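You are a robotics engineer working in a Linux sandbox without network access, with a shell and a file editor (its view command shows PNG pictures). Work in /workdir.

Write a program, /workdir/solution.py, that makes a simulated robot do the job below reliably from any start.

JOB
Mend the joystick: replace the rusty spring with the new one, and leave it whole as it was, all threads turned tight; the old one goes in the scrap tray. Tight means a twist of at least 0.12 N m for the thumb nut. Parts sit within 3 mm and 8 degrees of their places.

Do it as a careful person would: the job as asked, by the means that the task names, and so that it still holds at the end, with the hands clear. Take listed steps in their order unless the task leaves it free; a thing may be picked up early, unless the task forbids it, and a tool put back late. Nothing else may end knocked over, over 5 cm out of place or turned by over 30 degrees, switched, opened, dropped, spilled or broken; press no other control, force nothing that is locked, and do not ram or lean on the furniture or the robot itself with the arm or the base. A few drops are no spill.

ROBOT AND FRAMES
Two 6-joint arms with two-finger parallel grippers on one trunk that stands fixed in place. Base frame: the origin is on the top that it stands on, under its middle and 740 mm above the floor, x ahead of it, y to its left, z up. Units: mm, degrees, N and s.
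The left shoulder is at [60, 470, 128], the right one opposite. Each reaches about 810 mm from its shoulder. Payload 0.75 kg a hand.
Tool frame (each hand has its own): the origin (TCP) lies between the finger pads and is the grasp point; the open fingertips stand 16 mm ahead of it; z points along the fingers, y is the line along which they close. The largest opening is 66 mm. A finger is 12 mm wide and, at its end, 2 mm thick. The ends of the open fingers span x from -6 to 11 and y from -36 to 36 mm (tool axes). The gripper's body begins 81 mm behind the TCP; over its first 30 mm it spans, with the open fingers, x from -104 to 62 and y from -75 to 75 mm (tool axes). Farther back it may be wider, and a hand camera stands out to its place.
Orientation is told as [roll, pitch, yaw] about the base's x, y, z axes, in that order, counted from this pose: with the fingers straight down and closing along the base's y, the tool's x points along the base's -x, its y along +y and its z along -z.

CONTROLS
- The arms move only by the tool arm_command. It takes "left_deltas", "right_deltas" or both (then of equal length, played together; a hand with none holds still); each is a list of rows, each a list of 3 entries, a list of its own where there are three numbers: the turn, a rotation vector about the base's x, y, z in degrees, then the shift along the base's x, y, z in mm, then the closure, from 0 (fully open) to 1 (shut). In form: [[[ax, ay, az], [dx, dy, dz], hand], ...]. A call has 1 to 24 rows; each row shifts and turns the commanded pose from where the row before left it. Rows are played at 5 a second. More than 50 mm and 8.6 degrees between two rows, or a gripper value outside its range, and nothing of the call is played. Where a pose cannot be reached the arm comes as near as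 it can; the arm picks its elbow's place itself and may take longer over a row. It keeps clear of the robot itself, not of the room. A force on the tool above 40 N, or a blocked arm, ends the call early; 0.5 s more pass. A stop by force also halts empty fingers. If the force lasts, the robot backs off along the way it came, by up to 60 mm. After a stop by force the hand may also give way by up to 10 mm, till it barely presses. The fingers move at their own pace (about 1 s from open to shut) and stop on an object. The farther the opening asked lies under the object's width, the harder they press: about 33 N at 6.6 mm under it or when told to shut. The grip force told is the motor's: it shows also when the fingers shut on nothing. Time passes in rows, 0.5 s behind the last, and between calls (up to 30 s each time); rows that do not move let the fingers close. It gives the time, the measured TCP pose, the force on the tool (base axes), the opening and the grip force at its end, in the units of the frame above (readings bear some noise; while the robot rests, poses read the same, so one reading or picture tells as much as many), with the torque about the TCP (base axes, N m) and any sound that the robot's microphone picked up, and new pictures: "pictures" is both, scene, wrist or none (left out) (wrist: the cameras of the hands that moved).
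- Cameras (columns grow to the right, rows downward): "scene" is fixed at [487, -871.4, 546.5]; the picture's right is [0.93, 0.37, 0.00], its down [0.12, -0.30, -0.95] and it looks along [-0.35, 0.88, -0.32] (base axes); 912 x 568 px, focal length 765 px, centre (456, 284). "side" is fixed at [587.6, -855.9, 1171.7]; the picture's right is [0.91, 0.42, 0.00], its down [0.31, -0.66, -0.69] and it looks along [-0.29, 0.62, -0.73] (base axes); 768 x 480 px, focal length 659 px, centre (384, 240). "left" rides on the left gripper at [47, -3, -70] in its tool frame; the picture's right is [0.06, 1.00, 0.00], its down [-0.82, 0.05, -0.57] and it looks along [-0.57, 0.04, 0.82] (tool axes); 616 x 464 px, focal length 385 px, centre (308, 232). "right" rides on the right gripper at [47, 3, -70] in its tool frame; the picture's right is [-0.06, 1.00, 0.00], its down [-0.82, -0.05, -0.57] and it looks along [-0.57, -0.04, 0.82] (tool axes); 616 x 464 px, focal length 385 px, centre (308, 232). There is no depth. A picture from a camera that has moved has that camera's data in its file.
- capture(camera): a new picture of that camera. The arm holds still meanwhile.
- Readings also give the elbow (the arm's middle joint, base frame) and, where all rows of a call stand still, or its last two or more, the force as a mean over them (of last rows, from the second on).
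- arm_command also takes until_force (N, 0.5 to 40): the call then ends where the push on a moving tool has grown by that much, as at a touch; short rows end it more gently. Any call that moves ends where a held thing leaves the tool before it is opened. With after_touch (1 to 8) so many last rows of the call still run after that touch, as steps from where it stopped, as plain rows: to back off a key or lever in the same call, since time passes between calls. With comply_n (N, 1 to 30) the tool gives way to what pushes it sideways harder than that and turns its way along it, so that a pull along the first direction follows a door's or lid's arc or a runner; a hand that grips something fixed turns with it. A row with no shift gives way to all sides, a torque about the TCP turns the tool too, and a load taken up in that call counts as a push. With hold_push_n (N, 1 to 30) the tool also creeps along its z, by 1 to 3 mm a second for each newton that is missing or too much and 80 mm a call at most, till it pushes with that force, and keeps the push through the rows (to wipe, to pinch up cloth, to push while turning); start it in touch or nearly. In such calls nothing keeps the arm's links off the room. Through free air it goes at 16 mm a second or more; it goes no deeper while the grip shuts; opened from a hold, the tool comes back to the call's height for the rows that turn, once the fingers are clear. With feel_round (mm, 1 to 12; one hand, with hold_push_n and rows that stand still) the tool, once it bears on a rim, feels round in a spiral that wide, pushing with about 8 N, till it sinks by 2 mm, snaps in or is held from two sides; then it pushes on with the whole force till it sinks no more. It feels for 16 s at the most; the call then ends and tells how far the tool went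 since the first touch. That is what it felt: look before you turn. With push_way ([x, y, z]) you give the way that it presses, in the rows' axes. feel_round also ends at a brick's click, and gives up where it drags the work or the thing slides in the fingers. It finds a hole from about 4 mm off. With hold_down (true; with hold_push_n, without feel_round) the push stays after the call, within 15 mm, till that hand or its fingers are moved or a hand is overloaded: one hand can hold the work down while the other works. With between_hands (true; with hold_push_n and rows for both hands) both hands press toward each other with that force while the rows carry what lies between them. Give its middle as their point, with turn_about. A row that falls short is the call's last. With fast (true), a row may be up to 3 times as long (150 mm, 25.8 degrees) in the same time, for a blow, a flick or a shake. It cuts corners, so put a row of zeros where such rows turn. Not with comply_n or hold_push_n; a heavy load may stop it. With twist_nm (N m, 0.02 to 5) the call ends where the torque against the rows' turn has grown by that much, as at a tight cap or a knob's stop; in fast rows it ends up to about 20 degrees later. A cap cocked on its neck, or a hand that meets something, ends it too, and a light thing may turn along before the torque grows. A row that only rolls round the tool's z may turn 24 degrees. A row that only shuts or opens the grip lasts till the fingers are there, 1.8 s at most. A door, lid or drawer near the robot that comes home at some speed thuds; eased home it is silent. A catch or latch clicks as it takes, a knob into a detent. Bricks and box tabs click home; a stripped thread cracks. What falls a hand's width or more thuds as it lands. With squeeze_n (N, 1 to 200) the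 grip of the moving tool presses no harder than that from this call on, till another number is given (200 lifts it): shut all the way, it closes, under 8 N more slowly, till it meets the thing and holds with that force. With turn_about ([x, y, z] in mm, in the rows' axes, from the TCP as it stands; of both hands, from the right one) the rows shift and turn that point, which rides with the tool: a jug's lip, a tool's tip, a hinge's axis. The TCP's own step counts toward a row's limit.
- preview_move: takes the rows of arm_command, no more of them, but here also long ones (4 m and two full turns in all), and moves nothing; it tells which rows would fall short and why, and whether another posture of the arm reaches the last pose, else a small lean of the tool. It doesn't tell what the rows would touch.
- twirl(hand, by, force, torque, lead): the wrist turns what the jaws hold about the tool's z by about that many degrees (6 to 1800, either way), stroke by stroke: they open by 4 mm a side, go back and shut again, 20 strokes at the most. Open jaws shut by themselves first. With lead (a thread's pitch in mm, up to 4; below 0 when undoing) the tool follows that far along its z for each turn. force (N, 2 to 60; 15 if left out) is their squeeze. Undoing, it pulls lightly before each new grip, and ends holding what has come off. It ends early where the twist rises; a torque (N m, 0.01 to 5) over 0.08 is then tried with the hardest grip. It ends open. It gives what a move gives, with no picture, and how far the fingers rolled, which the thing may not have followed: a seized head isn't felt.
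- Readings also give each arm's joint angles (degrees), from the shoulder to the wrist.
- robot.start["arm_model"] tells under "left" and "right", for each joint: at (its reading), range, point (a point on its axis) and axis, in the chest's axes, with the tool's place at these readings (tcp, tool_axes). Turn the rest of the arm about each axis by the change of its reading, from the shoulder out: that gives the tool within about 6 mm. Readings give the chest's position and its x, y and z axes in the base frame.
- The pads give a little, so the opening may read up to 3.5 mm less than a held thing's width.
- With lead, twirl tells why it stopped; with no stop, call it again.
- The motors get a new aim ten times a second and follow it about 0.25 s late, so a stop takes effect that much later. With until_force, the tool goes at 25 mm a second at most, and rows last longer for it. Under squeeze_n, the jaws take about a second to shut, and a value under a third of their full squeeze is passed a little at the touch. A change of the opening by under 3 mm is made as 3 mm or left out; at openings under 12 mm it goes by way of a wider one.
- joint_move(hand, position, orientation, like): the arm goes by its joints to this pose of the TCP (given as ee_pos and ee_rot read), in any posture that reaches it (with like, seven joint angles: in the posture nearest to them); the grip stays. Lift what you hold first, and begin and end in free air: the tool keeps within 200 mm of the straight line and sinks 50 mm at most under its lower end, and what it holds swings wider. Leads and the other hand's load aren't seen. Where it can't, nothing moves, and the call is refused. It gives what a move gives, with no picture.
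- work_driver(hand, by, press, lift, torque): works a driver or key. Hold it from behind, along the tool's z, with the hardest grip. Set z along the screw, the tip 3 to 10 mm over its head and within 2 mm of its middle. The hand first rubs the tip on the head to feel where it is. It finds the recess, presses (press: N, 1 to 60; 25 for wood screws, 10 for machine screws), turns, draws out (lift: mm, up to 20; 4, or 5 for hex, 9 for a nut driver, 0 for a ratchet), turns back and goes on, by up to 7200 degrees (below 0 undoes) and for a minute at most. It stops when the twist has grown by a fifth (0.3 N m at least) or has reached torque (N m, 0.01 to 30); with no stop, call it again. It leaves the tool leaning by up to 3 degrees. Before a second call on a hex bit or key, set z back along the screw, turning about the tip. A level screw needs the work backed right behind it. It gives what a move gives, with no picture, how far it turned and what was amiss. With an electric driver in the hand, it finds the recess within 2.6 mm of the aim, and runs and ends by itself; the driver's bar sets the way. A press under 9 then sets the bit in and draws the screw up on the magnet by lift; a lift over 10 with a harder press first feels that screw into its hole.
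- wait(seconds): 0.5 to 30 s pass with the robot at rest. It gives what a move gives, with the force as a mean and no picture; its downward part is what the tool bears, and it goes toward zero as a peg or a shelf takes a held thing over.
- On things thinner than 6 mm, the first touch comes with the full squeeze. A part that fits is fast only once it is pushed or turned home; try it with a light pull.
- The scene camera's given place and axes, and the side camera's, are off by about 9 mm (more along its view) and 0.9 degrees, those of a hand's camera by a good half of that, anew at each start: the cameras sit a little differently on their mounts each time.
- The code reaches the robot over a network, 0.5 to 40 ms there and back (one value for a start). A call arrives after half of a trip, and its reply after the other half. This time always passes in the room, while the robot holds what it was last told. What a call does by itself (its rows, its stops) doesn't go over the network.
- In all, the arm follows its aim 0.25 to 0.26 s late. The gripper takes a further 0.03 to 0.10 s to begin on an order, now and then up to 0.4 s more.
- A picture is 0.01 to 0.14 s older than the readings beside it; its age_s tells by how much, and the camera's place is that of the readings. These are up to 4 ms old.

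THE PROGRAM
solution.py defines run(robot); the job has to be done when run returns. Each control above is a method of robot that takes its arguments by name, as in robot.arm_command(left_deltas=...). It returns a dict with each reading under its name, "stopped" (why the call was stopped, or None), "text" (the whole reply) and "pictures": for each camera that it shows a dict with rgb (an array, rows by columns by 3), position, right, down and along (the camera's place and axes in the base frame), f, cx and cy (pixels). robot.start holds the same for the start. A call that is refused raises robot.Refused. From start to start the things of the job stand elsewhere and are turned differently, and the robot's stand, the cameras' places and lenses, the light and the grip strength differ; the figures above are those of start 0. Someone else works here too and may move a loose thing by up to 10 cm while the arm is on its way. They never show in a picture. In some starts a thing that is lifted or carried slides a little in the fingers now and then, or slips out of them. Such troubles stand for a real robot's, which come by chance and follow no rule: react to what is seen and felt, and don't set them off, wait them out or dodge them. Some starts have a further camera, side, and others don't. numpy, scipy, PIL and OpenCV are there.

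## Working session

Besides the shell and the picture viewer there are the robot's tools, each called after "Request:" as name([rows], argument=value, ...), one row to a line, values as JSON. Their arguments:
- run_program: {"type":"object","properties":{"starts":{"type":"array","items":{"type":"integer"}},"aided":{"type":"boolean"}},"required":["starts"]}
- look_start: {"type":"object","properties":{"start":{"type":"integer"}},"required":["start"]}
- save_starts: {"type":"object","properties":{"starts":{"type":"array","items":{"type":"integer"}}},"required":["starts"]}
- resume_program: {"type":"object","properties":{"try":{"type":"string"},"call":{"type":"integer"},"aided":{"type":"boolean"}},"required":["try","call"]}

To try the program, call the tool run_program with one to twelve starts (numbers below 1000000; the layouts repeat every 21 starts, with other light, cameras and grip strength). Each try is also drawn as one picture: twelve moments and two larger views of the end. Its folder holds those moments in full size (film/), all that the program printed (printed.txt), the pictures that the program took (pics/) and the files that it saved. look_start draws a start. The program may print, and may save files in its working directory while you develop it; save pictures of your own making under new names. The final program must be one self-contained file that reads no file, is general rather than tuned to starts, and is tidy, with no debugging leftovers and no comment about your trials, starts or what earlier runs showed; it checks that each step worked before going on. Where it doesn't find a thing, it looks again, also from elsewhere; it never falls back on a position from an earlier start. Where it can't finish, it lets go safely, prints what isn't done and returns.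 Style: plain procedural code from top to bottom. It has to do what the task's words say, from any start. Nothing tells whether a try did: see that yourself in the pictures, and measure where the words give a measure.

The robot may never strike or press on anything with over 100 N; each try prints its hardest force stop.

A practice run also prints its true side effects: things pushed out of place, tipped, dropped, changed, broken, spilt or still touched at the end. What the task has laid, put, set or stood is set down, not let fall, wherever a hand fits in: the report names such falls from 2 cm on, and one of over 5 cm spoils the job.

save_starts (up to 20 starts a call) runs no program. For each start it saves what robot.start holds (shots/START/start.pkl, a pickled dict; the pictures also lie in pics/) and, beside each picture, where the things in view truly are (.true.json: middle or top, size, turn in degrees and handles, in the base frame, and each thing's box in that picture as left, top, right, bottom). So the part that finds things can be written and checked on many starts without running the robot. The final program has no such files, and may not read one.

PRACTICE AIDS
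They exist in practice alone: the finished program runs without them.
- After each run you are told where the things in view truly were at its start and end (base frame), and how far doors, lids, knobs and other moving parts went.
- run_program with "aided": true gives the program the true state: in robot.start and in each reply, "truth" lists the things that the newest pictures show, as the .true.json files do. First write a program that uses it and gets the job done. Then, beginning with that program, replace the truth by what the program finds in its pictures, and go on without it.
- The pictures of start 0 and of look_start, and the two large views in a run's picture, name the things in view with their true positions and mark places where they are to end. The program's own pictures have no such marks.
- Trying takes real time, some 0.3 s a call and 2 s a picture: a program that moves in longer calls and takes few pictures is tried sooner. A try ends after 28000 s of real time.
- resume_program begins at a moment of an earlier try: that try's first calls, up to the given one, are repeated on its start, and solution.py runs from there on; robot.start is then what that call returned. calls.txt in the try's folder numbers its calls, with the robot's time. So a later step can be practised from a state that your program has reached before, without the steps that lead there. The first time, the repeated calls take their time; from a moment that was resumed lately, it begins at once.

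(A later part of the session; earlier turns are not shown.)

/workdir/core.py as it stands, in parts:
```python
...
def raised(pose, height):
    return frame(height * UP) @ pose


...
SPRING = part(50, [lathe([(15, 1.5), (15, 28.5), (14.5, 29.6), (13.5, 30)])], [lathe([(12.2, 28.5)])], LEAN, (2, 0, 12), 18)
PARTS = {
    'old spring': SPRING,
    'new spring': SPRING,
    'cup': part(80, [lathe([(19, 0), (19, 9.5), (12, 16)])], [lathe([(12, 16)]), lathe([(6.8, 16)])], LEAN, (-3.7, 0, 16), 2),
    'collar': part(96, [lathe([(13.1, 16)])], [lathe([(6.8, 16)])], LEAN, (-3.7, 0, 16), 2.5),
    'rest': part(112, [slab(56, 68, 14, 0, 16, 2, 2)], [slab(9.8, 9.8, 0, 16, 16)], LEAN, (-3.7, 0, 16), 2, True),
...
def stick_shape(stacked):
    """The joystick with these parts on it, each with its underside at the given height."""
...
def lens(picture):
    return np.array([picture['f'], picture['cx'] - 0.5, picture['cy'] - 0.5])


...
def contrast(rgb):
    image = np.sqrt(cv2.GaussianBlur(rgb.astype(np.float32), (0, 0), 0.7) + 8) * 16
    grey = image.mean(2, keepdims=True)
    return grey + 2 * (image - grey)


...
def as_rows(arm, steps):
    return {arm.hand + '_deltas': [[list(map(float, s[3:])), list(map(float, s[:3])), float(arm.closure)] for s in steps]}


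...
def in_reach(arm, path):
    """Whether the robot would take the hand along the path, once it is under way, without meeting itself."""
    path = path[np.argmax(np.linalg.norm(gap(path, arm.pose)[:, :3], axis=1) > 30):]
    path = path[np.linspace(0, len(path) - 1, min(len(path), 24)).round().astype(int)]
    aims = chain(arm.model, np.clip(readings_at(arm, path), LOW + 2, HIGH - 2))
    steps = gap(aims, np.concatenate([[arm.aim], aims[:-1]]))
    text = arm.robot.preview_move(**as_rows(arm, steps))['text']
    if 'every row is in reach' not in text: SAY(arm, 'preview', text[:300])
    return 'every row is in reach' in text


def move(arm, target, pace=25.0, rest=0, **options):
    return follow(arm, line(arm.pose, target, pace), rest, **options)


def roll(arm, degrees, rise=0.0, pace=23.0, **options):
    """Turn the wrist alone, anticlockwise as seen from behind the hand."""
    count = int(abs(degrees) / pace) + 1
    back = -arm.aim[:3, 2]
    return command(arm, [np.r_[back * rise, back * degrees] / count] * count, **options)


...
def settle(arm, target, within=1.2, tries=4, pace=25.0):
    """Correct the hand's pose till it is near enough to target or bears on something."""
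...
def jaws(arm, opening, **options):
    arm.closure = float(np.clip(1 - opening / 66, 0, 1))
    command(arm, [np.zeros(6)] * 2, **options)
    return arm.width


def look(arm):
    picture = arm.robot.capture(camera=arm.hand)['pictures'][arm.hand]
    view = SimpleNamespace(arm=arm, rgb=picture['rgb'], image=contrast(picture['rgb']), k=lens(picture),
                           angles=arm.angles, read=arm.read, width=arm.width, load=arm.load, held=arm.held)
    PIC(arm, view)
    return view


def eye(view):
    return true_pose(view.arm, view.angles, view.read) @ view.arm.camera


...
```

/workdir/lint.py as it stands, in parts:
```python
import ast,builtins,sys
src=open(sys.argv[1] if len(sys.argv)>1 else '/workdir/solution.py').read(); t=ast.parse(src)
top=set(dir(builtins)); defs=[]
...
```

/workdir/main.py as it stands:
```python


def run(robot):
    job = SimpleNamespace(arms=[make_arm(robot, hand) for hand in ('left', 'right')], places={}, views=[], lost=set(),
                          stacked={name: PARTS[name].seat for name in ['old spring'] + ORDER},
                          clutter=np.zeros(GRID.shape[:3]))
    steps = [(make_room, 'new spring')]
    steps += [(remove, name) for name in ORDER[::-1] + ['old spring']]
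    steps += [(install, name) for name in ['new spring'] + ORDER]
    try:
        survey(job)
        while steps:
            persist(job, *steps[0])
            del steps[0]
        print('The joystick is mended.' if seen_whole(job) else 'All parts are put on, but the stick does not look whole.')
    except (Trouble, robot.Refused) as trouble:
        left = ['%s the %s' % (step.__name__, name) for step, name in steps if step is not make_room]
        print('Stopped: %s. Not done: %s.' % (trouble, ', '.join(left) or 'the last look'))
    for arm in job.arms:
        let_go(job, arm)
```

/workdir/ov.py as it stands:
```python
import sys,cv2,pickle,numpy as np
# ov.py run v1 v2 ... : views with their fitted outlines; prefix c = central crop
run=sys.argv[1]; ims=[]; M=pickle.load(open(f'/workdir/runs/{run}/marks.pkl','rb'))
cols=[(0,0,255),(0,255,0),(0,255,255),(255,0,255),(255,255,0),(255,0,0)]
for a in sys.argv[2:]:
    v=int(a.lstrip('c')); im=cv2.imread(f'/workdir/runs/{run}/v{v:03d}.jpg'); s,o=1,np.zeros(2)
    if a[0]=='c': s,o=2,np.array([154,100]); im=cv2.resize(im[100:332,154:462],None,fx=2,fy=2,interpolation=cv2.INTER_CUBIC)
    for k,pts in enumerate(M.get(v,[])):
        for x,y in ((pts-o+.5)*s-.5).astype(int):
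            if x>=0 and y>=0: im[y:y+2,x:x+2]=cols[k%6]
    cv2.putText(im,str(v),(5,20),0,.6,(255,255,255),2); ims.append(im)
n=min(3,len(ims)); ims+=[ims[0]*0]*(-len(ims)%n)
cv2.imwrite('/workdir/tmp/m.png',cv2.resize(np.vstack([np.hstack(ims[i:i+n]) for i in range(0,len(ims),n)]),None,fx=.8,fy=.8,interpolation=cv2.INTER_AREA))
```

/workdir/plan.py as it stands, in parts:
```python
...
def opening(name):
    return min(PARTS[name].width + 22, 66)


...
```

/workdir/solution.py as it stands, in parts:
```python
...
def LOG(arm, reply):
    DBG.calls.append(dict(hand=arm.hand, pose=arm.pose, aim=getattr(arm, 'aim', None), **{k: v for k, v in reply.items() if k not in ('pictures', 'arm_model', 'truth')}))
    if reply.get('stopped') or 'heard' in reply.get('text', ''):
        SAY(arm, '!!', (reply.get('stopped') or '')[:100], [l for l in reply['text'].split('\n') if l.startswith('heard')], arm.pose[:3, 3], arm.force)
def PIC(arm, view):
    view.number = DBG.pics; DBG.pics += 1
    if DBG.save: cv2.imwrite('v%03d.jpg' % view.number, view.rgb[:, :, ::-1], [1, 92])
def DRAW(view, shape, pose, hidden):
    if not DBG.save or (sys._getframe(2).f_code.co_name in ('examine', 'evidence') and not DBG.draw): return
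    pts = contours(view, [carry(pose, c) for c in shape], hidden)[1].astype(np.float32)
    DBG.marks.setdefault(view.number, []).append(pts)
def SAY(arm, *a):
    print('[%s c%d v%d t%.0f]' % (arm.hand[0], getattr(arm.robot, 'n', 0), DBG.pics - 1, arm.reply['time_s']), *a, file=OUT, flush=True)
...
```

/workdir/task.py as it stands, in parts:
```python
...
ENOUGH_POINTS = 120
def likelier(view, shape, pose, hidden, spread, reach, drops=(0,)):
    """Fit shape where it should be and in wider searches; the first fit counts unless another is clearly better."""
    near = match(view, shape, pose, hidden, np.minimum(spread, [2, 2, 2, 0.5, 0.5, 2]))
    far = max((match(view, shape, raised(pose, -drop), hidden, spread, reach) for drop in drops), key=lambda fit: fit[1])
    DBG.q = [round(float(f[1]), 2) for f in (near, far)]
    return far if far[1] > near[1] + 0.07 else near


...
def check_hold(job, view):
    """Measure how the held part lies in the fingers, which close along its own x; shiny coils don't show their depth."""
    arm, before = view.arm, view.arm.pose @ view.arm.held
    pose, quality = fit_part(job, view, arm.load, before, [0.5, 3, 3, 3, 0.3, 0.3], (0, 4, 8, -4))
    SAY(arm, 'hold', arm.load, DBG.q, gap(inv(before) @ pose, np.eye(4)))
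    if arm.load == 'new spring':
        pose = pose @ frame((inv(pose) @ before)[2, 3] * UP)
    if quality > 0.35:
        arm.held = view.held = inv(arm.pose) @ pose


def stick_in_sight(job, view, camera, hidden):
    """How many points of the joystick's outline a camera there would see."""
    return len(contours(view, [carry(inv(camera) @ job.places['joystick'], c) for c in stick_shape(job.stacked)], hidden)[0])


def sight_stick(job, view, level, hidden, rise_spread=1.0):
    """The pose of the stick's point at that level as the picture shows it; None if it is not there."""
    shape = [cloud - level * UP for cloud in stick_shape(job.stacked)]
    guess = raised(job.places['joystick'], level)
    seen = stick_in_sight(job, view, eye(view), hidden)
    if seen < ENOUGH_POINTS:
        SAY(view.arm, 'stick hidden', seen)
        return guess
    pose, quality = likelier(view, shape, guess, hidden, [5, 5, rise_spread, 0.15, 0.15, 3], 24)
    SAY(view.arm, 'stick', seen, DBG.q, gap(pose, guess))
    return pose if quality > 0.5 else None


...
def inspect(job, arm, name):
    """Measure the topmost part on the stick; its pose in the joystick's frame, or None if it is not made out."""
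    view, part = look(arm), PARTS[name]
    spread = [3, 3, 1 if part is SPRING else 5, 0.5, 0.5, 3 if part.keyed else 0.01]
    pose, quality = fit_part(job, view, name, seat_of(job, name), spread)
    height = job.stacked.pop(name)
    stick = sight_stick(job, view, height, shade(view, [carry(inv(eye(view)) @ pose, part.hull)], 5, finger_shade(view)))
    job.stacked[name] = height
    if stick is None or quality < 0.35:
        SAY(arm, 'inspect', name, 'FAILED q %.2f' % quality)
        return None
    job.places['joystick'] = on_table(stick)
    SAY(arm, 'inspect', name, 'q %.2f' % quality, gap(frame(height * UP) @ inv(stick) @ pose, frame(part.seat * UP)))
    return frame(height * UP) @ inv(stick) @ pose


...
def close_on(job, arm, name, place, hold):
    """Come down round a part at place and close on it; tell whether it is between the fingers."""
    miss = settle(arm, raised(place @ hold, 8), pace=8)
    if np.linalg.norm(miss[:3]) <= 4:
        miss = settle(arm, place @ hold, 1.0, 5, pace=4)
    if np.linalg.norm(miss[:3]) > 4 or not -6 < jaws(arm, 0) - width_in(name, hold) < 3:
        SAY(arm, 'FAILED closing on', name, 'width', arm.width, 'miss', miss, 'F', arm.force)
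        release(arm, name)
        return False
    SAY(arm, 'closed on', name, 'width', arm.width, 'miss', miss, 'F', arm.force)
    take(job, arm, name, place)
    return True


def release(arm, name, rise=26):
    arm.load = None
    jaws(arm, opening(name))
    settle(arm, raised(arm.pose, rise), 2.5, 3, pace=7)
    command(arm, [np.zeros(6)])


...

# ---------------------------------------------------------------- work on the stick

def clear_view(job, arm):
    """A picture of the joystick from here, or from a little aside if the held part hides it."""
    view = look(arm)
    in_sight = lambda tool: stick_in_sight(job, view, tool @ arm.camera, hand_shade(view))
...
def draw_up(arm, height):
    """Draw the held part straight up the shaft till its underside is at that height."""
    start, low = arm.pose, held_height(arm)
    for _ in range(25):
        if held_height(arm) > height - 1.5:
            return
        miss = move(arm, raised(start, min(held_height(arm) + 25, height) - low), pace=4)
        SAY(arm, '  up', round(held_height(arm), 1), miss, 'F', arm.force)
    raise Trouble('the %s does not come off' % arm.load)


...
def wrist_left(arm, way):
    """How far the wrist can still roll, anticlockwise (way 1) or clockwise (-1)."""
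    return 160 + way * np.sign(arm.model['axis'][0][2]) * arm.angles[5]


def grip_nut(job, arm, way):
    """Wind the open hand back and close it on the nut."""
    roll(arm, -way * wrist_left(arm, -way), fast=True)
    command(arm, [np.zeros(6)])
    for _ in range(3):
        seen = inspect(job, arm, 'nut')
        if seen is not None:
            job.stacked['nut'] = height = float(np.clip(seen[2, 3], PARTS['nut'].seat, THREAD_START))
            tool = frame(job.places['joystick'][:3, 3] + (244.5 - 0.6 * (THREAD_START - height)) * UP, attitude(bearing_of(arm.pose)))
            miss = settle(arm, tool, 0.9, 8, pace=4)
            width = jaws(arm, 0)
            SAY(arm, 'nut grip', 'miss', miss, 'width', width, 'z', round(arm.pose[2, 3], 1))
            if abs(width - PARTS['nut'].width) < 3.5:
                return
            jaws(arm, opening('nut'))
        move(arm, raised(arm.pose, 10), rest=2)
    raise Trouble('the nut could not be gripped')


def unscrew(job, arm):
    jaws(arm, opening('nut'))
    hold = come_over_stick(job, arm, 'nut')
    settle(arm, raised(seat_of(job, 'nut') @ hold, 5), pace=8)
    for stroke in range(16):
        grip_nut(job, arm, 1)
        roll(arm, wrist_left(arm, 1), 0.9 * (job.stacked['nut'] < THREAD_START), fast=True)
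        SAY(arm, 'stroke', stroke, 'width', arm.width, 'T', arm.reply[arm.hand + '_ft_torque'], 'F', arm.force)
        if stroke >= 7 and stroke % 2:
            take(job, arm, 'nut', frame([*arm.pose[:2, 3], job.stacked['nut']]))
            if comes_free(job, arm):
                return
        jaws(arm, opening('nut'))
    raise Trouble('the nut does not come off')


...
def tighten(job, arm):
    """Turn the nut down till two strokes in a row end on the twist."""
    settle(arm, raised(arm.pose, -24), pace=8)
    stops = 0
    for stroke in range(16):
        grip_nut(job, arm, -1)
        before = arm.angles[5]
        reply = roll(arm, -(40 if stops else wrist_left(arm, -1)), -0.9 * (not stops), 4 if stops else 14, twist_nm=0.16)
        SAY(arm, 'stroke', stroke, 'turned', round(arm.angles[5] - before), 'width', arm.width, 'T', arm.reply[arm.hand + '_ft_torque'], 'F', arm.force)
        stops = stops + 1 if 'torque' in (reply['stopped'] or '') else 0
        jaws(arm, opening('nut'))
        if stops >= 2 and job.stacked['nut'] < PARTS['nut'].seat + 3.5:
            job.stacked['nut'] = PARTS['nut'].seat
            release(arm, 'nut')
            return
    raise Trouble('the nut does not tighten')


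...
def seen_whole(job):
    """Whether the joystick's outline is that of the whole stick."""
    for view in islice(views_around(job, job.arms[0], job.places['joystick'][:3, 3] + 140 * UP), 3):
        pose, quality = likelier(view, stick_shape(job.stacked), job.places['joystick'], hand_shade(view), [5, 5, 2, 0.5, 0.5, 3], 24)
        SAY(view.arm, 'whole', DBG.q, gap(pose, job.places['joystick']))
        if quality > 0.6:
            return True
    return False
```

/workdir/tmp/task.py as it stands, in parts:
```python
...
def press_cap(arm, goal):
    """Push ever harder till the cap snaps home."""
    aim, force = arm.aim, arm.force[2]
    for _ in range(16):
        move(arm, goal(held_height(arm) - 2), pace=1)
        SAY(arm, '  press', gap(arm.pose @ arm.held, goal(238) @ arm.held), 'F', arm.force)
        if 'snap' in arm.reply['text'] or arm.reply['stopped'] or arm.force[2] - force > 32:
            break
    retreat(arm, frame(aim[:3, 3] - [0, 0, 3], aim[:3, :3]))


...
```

```bash
cd /workdir && python3 - <<'E'
import glob,re,collections,numpy as np
D=collections.defaultdict(list)
for f in sorted(glob.glob('runs/04[1-5]*/log.txt')+glob.glob('runs/038*/log.txt')):
    step='survey'; run=f.split('/')[1].replace('_start',':')
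    for l in open(f):
        m=re.search(r'===== (.*)',l)
        if m: step=m.group(1)
        v=re.search(r' v(\d+) ',l)
        m=re.search(r'\] (stick) \d+ \[([\d.]+), ([\d.]+)\]',l) or re.search(r'\] ((?:hold|spot) [a-z ]+|whole) \[([\d.]+), ([\d.]+)\]',l)
        if m:
            a,b=float(m.group(2)),float(m.group(3)); D[m.group(1)].append((b if b>a+.07 else a,run,step,v.group(1)))
        m=re.search(r'\] (inspect [a-z ]+|sight|camera)(?: FAILED)? q ([\d.]+)',l)
        if m: D[m.group(1).strip()].append((float(m.group(2)),run,step,v.group(1)))
for k in sorted(D):
    x=sorted(D[k]); q=np.array([a[0] for a in x])
    print(k,len(x),'p5 %.2f med %.2f'%(np.percentile(q,5),np.median(q)), [(a[0],a[1]+' v'+a[3])+((a[2],) if k=='stick' else ()) for a in x[:(22 if k=='stick' else 4)]])
E
```

```text
camera 104 p5 0.84 med 0.99 [(0.67, '044:72 v11'), (0.78, '045:107 v11'), (0.8, '042:48 v11'), (0.8, '045:106 v11')]
hold cap 235 p5 0.91 med 1.00 [(0.78, '041:50 v26'), (0.84, '045:111 v29'), (0.86, '038:31 v26'), (0.86, '041:28 v26')]
hold collar 257 p5 0.61 med 1.00 [(0.49, '038:26 v58'), (0.53, '041:50 v58'), (0.55, '043:28 v58'), (0.55, '044:72 v122')]
hold cup 262 p5 0.62 med 0.90 [(0.57, '041:50 v63'), (0.58, '038:28 v63'), (0.58, '043:63 v63'), (0.59, '043:28 v63')]
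hold cup upside down 1 p5 1.00 med 1.00 [(1.0, '044:61 v191')]
hold grip 325 p5 0.69 med 0.85 [(0.42, '038:38 v49'), (0.56, '042:48 v140'), (0.56, '043:59 v152'), (0.57, '043:59 v144')]
hold head 264 p5 0.68 med 0.80 [(0.2, '042:48 v173'), (0.22, '042:48 v172'), (0.32, '042:48 v174'), (0.5, '042:48 v175')]
hold head upside down 3 p5 0.68 med 0.74 [(0.67, '043:28 v183'), (0.74, '043:28 v182'), (0.91, '043:28 v186')]
hold new spring 265 p5 0.48 med 0.73 [(0.37, '043:63 v85'), (0.39, '042:28 v93'), (0.4, '038:21 v81'), (0.43, '041:44 v74')]
hold nut 254 p5 0.77 med 0.90 [(0.67, '043:59 v180'), (0.69, '045:107 v36'), (0.71, '042:53 v38'), (0.72, '043:63 v174')]
hold old spring 108 p5 0.65 med 0.75 [(0.59, '038:31 v68'), (0.61, '044:62 v155'), (0.63, '044:60 v106'), (0.64, '041:28 v68')]
hold rest 330 p5 0.74 med 0.95 [(0.6, '045:111 v56'), (0.62, '041:28 v53'), (0.68, '041:25 v53'), (0.68, '041:42 v53')]
inspect collar 46 p5 0.47 med 0.75 [(0.43, '038:21 v96'), (0.44, '041:51 v93'), (0.47, '038:28 v101'), (0.47, '041:42 v99')]
inspect cup 47 p5 0.64 med 0.71 [(0.62, '042:50 v107'), (0.63, '041:42 v88'), (0.64, '043:28 v121'), (0.65, '038:26 v85')]
inspect grip 42 p5 0.77 med 0.86 [(0.67, '045:105 v108'), (0.76, '038:38 v103'), (0.77, '045:101 v108'), (0.78, '043:55 v151')]
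inspect head 41 p5 0.80 med 0.92 [(0.79, '045:105 v114'), (0.8, '038:25 v120'), (0.8, '041:56 v112'), (0.81, '041:42 v117')]
inspect new spring 69 p5 0.35 med 0.50 [(0.35, '038:25 v76'), (0.35, '038:26 v79'), (0.35, '042:53 v85'), (0.35, '045:106 v77')]
inspect nut 771 p5 0.75 med 0.87 [(0.06, '038:19 v130'), (0.16, '038:19 v131'), (0.2, '038:19 v132'), (0.63, '038:19 v125')]
inspect rest 44 p5 0.85 med 0.96 [(0.79, '038:24 v98'), (0.81, '041:44 v93'), (0.85, '045:101 v97'), (0.85, '045:106 v96')]
sight 610 p5 0.80 med 0.94 [(0.52, '045:111 v14'), (0.54, '042:50 v12'), (0.54, '045:106 v19'), (0.55, '043:50 v12')]
spot cap 120 p5 0.00 med 0.98 [(0.0, '042:51 v194'), (0.0, '042:53 v227'), (0.0, '043:50 v202'), (0.0, '043:55 v195')]
spot collar 138 p5 0.00 med 0.98 [(0.0, '038:26 v86'), (0.0, '041:42 v89'), (0.0, '041:50 v84'), (0.0, '042:28 v114')]
spot cup 137 p5 0.00 med 0.91 [(0.0, '042:28 v100'), (0.0, '042:48 v92'), (0.0, '042:50 v97'), (0.0, '042:53 v89')]
spot cup upside down 1 p5 1.00 med 1.00 [(1.0, '044:61 v190')]
spot grip 193 p5 0.12 med 0.86 [(0.0, '042:48 v142'), (0.0, '042:53 v151'), (0.0, '043:59 v146'), (0.01, '043:28 v157')]
spot head 141 p5 0.09 med 0.91 [(0.0, '038:22 v103'), (0.0, '042:48 v160'), (0.0, '042:53 v170'), (0.0, '043:55 v155')]
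spot head upside down 3 p5 0.88 med 0.92 [(0.88, '043:28 v184'), (0.92, '043:28 v181'), (0.98, '043:28 v185')]
spot new spring 120 p5 0.00 med 0.68 [(0.0, '038:24 v22'), (0.0, '042:48 v77'), (0.0, '042:50 v78'), (0.0, '042:53 v74')]
spot nut 134 p5 0.00 med 0.96 [(0.0, '038:30 v112'), (0.0, '042:48 v180'), (0.0, '042:51 v169'), (0.0, '043:50 v178')]
spot old spring 54 p5 0.87 med 0.94 [(0.69, '044:60 v107'), (0.75, '044:62 v156'), (0.86, '044:62 v163'), (0.87, '041:54 v74')]
spot rest 206 p5 0.30 med 0.90 [(0.0, '042:28 v129'), (0.0, '042:50 v124'), (0.0, '042:51 v123'), (0.0, '043:57 v117')]
spot tray 50 p5 0.88 med 0.92 [(0.8, '045:110 v69'), (0.88, '042:51 v69'), (0.88, '045:107 v67'), (0.89, '041:51 v73')]
stick 2905 p5 0.73 med 0.90 [(0.07, '038:19 v132', 'install nut'), (0.08, '038:19 v130', 'install nut'), (0.14, '038:19 v131', 'install nut'), (0.15, '038:19 v133', 'install nut'), (0.39, '045:102 v126', 'install nut'), (0.4, '045:102 v125', 'install nut'), (0.48, '045:101 v97', 'install rest'), (0.51, '045:107 v93', 'install rest'), (0.61, '045:111 v124', 'install nut'), (0.62, '038:19 v55', 'remove grip'), (0.62, '038:31 v68', 'remove old spring'), (0.62, '045:111 v126', 'install nut'), (0.63, '038:28 v79', 'install new spring'), (0.63, '041:25 v76', 'install new spring'), (0.64, '038:26 v67', 'remove old spring'), (0.64, '045:109 v76', 'install new spring'), (0.65, '042:28 v57', 'remove collar'), (0.65, '045:107 v56', 'remove collar'), (0.65, '045:107 v60', 'remove cup'), (0.66, '038:19 v84', 'install new spring'), (0.66, '038:25 v75', 'install new spring'), (0.66, '038:26 v68', 'remove old spring')]
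whole 41 p5 0.88 med 0.93 [(0.85, '045:105 v131'), (0.87, '045:111 v131'), (0.88, '041:25 v124'), (0.88, '041:51 v129')]
```

```bash
cd /workdir && grep -B12 -A14 "v172.*hold head" runs/042_start48/log.txt | grep -v CHECKP | sed 's/  */ /g' | cut -c1-210; python3 ov.py 045_start101 97 98 && cp tmp/m.png tmp/m1.png; python3 ov.py 042_start48 171 172 && cp tmp/m.png tmp/m2.png
```

```text
[l c1269 v163 t1802] no route to [ -7.2 325.7 90. ] 65 room [ 39.6 -298.1]
[l c1275 v164 t1812] examine head [ -7.3 325.4 0. ] [162, 163, 164] {'up': [(193, -157), (145, 23)], 'on side 1': [(-64, -67), (-73, 113)], 'on side 2': [(-25, 114), (-41, -67)], 'on side 3': [(-2, -67), (-7, 1
[l c1275 v164 t1812] hunted head [-7.9 72.5 0. 0. 0. 83.4]
[l c1283 v165 t1851] spot head [1.0, 1.0] [-1.2 0.1 -1.3 0.1 -0.4 -0.2]
[l c1286 v165 t1856] closed on head width 46.8 miss [-0.2 0.3 0.1 -0. 0.3 0. ] F [0.6 1.5 3.1]
[l c1288 v166 t1858] hold head [0.97, 0.97] [-0.1 -0.4 -1. -0.1 0.2 0. ]
[l c1295 v167 t1872] hold head [0.95, 0.95] [-0.1 0.1 -0.1 0.2 0.2 -0. ]
[l c1297 v167 t1876] set down head [ 0.5 -1.3 -1.1 -0.3 -0. 0.2] F [0.5 0.9 6.7]
[l c1302 v168 t1881] spot head [0.96, 0.96] [-1.7 0.3 -1.4 0.1 0.1 -0.1]
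[l c1312 v169 t1900] spot head [0.89, 0.89] [-0.9 0.9 -0.7 -0. -0. 0.1]
[l c1316 v169 t1906] closed on head width 42.8 miss [-0.4 -0.2 0.5 -0. 0.1 -0.1] F [-3. 0.7 4.2]
[l c1318 v170 t1908] hold head [0.82, 0.81] [ 0.3 0.1 -0.4 0.7 0.1 -0.1]
[l c1327 v172 t1922] hold head [0.22, 0.24] [-0.1 0. 1. 0.1 -0. -0. ]
[l c1327 v172 t1922] stick 143 [0.83, 0.83] [ 2.6 -0.9 -0.3 0. 0. 0. ]
[l c1330 v173 t1926] hold head [0.2, 0.25] [ 0.1 0.1 0.1 -0. 0. -0. ]
[l c1330 v173 t1926] stick hidden 26
[l c1331 v173 t1928] down 250.0 [ 0.3 0.4 -0. -0.1 0.1 0.1] F [ 1.4 -7.4 3.9]
[l c1332 v173 t1929] down 242.5 [ 1.4 1.3 0.4 -0. -0.2 -0. ] F [ 2.8 -7.7 3.2]
[l c1333 v173 t1930] down 228.9 [-0.3 0.1 0.7 -0.4 0.1 -0.1] F [ 3.8 -7.5 3. ]
[l c1334 v173 t1932] down 217.5 [-0. 0.3 1. -0.2 -0.1 -0.2] F [ 1.1 -3.1 3.6]
[l c1335 v173 t1933] down 210.0 [-0.1 0.3 1.3 -0.1 -0.1 0.3] F [ 1.2 -0.9 3.2]
[l c1337 v173 t1935] down 197.3 [-0.5 -0.7 2.8 -0.5 -0.1 0.1] F [-0.5 2.9 10.4]
[l c1340 v174 t1937] hold head [0.22, 0.32] [-1.5 -1.3 -9.9 -0.6 -0.2 -0. ]
[l c1340 v174 t1937] stick hidden 39
[l c1344 v174 t1942] down 193.0 [-0.2 -0.2 5.7 -1. -0.3 2.3] F [-1. -1.3 17.4]
[l c1347 v175 t1945] hold head [0.18, 0.5] [ 0.6 -2.6 -11.9 -2.2 0.2 0.1]
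[l c1351 v175 t1950] down 187 [-1.6 -0.8 2.2 -0.3 0.2 -0.8] F [-4.5 -7. 6.2]
```

View /workdir/tmp/m1.png

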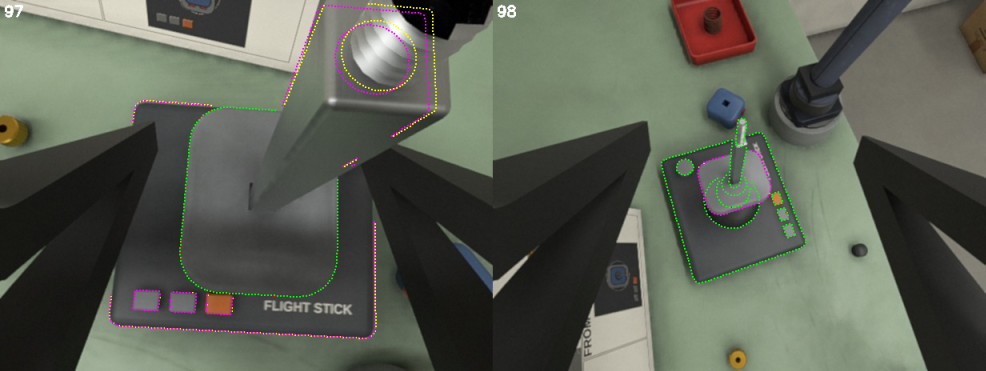

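View /workdir/tmp/m2.png

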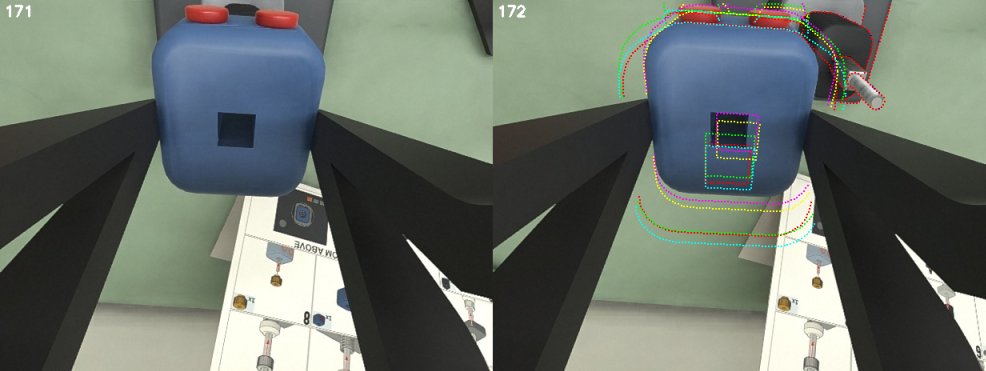

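```bash
cd /workdir && mkdir -p old/v045 && cp core.py plan.py see.py task.py main.py old/v045/ && cat ed.py && python3 - <<'E'
def sub(f,a,b):
    s=open(f).read(); assert s.count(a)==1,(a,s.count(a)); open(f,'w').write(s.replace(a,b))
sub('task.py',"(0, 4, 8, -4))","(0, 4, 8, 12, -4))")
sub('task.py',"    if stick is None or quality < 0.35:","    if stick is None or quality < (0.25 if part is SPRING else 0.35):")
sub('task.py',"    if np.linalg.norm(miss[:3]) <= 4:\n        miss = settle(arm, place @ hold","    if np.linalg.norm([*miss[:2], min(miss[2], 0)]) <= 4:\n        miss = settle(arm, place @ hold")
sub('task.py','''    """Turn the nut down till two strokes in a row end on the twist."""''','''    """Turn the nut down till two strokes in a row end on the twist; a stop swings back a little, so turn on after it."""''')
sub('task.py',"""        reply = roll(arm, -(40 if stops else wrist_left(arm, -1)), -0.9 * (not stops), 4 if stops else 14, twist_nm=0.16)
""","""        if stops:
            roll(arm, -40, pace=4, twist_nm=TIGHT + 0.04)
        else:
            roll(arm, -wrist_left(arm, -1), -0.9, pace=14, twist_nm=TIGHT + 0.01)
""")
sub('task.py',"""        stops = stops + 1 if 'torque' in (reply['stopped'] or '') else 0
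        jaws(arm, opening('nut'))
        if stops >= 2 and job.stacked['nut'] < PARTS['nut'].seat + 3.5:
            job.stacked['nut'] = PARTS['nut'].seat
            release(arm, 'nut')
            return
""","""        stops = stops + 1 if 'torque' in (arm.reply['stopped'] or '') else 0
        if stops >= 2 and job.stacked['nut'] < PARTS['nut'].seat + 3.5:
            roll(arm, -10, pace=3)
            SAY(arm, 'last turn', 'width', arm.width, 'T', arm.reply[arm.hand + '_ft_torque'])
            job.stacked['nut'] = PARTS['nut'].seat
            release(arm, 'nut')
            return
        jaws(arm, opening('nut'))
""")
sub('task.py',"""# ---------------------------------------------------------------- work on the stick
""","""# ---------------------------------------------------------------- work on the stick

TIGHT = 0.12

""")
E
cat > strip.py <<'E'
"""Builds the final solution.py from the sources, without the development hooks."""
import re, sys
src = ''.join(open('/workdir/%s.py' % n).read() for n in ('core', 'plan', 'see', 'task', 'main'))
src = '\n'.join(l for l in src.split('\n') if not re.search(r'\b(SAY|LOG|PIC|DRAW)\(|\bDBG\.', l))
def sub(a, b):
    global src
    assert src.count(a) == 1, (a, src.count(a))
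    src = src.replace(a, b)
sub("""    text = arm.robot.preview_move(**as_rows(arm, steps))['text']
    return 'every row is in reach' in text
""", """    return 'every row is in reach' in arm.robot.preview_move(**as_rows(arm, steps))['text']
""")
sub("""    view = SimpleNamespace(arm=arm, rgb=picture['rgb'], image=contrast(picture['rgb']), k=lens(picture),
                           angles=arm.angles, read=arm.read, width=arm.width, load=arm.load, held=arm.held)
    return view
""", """    return SimpleNamespace(arm=arm, rgb=picture['rgb'], image=contrast(picture['rgb']), k=lens(picture),
                           angles=arm.angles, read=arm.read, width=arm.width, load=arm.load, held=arm.held)
""")
sub("""    seen = stick_in_sight(job, view, eye(view), hidden)
    if seen < ENOUGH_POINTS:
""", """    if stick_in_sight(job, view, eye(view), hidden) < ENOUGH_POINTS:
""")
sub("miss = move(arm, raised(start,", "move(arm, raised(start,")
sub("""            miss = settle(arm, tool, 0.9, 8, pace=4)
            width = jaws(arm, 0)
            if abs(width - PARTS['nut'].width) < 3.5:
""", """            settle(arm, tool, 0.9, 8, pace=4)
            if abs(jaws(arm, 0) - PARTS['nut'].width) < 3.5:
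""")
sub("""    for stroke in range(16):
        grip_nut(job, arm, -1)
        before = arm.angles[5]
""", """    for _ in range(16):
        grip_nut(job, arm, -1)
""")
sub("        pose, quality = likelier(view, stick_shape(job.stacked), job.places['joystick'], hand_shade", "        _, quality = likelier(view, stick_shape(job.stacked), job.places['joystick'], hand_shade")
src = re.sub(r'\n{4,}', '\n\n\n', src).rstrip() + '\n'
open(sys.argv[1] if len(sys.argv) > 1 else '/workdir/solution.py', 'w').write(src)
E
python3 strip.py tmp/final.py && python3 lint.py tmp/final.py; wc tmp/final.py; awk 'length>130' tmp/final.py | wc -l; awk 'length>120' tmp/final.py | wc -l
```

```text
import re
def sub(f, old, new, count=1):
    s=open('/workdir/'+f).read()
    assert s.count(old)>=1, ('missing', f, old[:80])
    assert count!=1 or s.count(old)==1, ('many', f, old[:80])
    open('/workdir/'+f,'w').write(s.replace(old,new))
def func(f, name, new):
    s=open('/workdir/'+f).read()
    m=re.search(r'^def %s\(.*?(?=\n\n\n|\Z)'%name, s, re.S|re.M); assert m,(f,name)
    tail=s[m.end():] or '\n'
    if not new.strip(): tail=tail.lstrip('\n')
    open('/workdir/'+f,'w').write(s[:m.start()]+new.strip('\n')+tail)
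unused top [] dup set()
 1766 10399 80188 tmp/final.py
10
42
```

```bash
cd /workdir && for f in core plan see task main; do awk -v f=$f 'length>120 && !/SAY\(|DBG\./ {print f":"NR": "$0}' $f.py; done
```

```text
core:117:     return SimpleNamespace(seat=seat, body=body, shape=body + marks, hull=np.vstack([hull, hull * [1, 1, 0]]), lean=lean,
core:122: SPRING = part(50, [lathe([(15, 1.5), (15, 28.5), (14.5, 29.6), (13.5, 30)])], [lathe([(12.2, 28.5)])], LEAN, (2, 0, 12), 18)
core:126:     'cup': part(80, [lathe([(19, 0), (19, 9.5), (12, 16)])], [lathe([(12, 16)]), lathe([(6.8, 16)])], LEAN, (-3.7, 0, 16), 2),
core:353:     toward = lambda slope: np.stack([np.cos(heading) * np.cos(slope), np.sin(heading) * np.cos(slope), np.sin(slope)], -1)
core:394:                           mount=np.eye(4), slack=np.zeros(6), closure=0.0, sightings=[], load=None, held=None, away=False)
core:403:     return {arm.hand + '_deltas': [[list(map(float, s[3:])), list(map(float, s[:3])), float(arm.closure)] for s in steps]}
core:543:     tool, quality = track(view, shape, guess, nothing, [8, 8, 8, 0.1, 0.1, 0.2], (24, 20, 14, 10, 7, 5, 3, 2, 2), told, near_tip)
plan:6: GRID = np.stack(np.meshgrid(np.arange(-210, 600, CELL), np.arange(-630, 630, CELL), np.arange(3, 282, CELL), indexing='ij'), -1)
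plan:23:         shapes += [((x, y), 108, 15, (0, 0)), ((x, y), 75, 85, (0, 0)), ((x, y), 55, 165, (0, 0)), ((x - 130, y), 10, 55, (65, 45))]
plan:106:     strays = np.random.default_rng(0).normal(size=(400, 6)) * np.linspace(0.15, 1.3, 400)[:, None] * [20, 25, 25, 30, 30, 20]
plan:138:             return np.concatenate([line(start, stops[way[1]]), *(legs[pair] for pair in pairs), line(stops[way[-2]], end)])
plan:208:     return frame(np.clip(part.height, 8, part.top - 7) * UP - attitude(bearing, lean) @ [2, 0, 12], attitude(bearing, lean))
plan:261:     """Poses on the table, the best first, where each (arm, holds) has room for one hold even if the part ends a little off."""
plan:279:     forgiving = lambda pose: all(any(room(job, arm, slips @ pose @ hold, balls).min() > 3 for hold in holds) for arm, holds in takers)
plan:294:         ways = next(filter(None, (table_grasps(job, arm, 'new spring') for arm in nearest_first(job, 'new spring'))), [])
plan:299:     return parking_spots(job, name, takers, keep_clear) or parking_spots(job, name, takers) or parking_spots(job, name, takers[:1])
see:29:     return np.moveaxis(np.log(cv2.GaussianBlur(view.rgb.astype(np.float32), (0, 0), 1.2) + 12) - view.arm.table_colour, 2, 0)
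see:124:     hidden = shade(view, [carry(inv(camera) @ job.places['tray'], PARTS['tray'].hull)], 6, cv2.dilate(hand_shade(view), np.ones((9, 9))))
see:125:     strange = cv2.morphologyEx((plain & (hidden == 0) & ~table_mask(view)).astype(np.uint8), cv2.MORPH_OPEN, np.ones((11, 11)))
see:126:     return [place for area, place in patches(view, strange, 12) if 0.5 < area / (PARTS[name].width * PARTS[name].top) < 10]
see:155:         angles, reads, seen = (np.array(x) for x in zip(*[(v.angles, v.read, pose @ lift) for v, pose in arm.sightings]))
task:18:     views = [look(arm) for arm in job.arms for station in STATIONS + shift if travel(job, arm, overlook(arm, *station, lean))]
task:69:         if not (find_loose(job, job.views, name) or any(find_loose(job, look_around(job, *r), name) for r in ROUNDS[1:])):
task:82:     far = max((match(view, shape, raised(pose, -drop), hidden, spread, reach) for drop in drops), key=lambda fit: fit[1])
task:97:     return likelier(view, [cloud * [squash, 1, 1] for cloud in part.shape], pose, shade(view, shaft, 5, finger_shade(view)),
task:102:     """Measure how the held part lies in the fingers, which close along its own x; shiny coils don't show their depth."""
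task:114:     return len(contours(view, [carry(inv(camera) @ job.places['joystick'], c) for c in stick_shape(job.stacked)], hidden)[0])
task:146:     stick = sight_stick(job, view, height, shade(view, [carry(inv(eye(view)) @ pose, part.hull)], 5, finger_shade(view)))
task:161:     pose, quality = likelier(view, part.shape, place, hand_shade(view), [15, 15, 2, 0.5, 0.5, 5 if part.keyed else 0.01], 40)
task:174:     pose, quality = match(view, stick_shape(job.stacked), job.places['joystick'], hand_shade(view), [30, 30, 3, 1, 1, 10], 130,
task:365:     """Stand the held part on the table where it can be taken again by a proper hold, with this arm or else the other."""
task:367:     heirs = [(each, holds[::len(holds) // 8 + 1]) for each in [arm] + job.arms if (holds := proper_holds(job, each, name))]
task:379:     return [lie for lie, pose in job.places.items() if lie.startswith('old spring') and lies_over(job, 'tray', pose[:3, 3])]
task:411:         asides = [frame(rot((bearing_of(arm.pose) + turn) * UP) @ [far, 0, 0]) @ arm.pose for turn in range(0, 360, 45) for far in (35, 60)]
task:492:             tool = frame(job.places['joystick'][:3, 3] + (244.5 - 0.6 * (THREAD_START - height)) * UP, attitude(bearing_of(arm.pose)))
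task:540:         target = max([end - 1, now - 14] + [catch + 3 if now > catch + 5 else catch - 4.5 for catch in catches if now > catch - 3])
task:615:         if not close_on(job, arm, name, job.places['joystick'] @ upright([*seen[:2, 3], seat if part is SPRING else seen[2, 3]]), hold):
task:621:     """Turn the nut down till two strokes in a row end on the twist; a stop swings back a little, so turn on after it."""
task:647:     holds = [grasp(name, bearing, lean) for lean in (-30, 0, 20, 32, LEAN) for bearing in range(0, 360, 90 if PARTS[name].keyed else 10)]
task:737:         while arm.load and held_height(arm) > 1 and move(arm, raised(arm.pose, -min(held_height(arm), 10)), pace=3)[2] > -5:
task:748:         pose, quality = likelier(view, stick_shape(job.stacked), job.places['joystick'], hand_shade(view), [5, 5, 2, 0.5, 0.5, 3], 24)
main:15:         print('The joystick is mended.' if seen_whole(job) else 'All parts are put on, but the stick does not look whole.')
```

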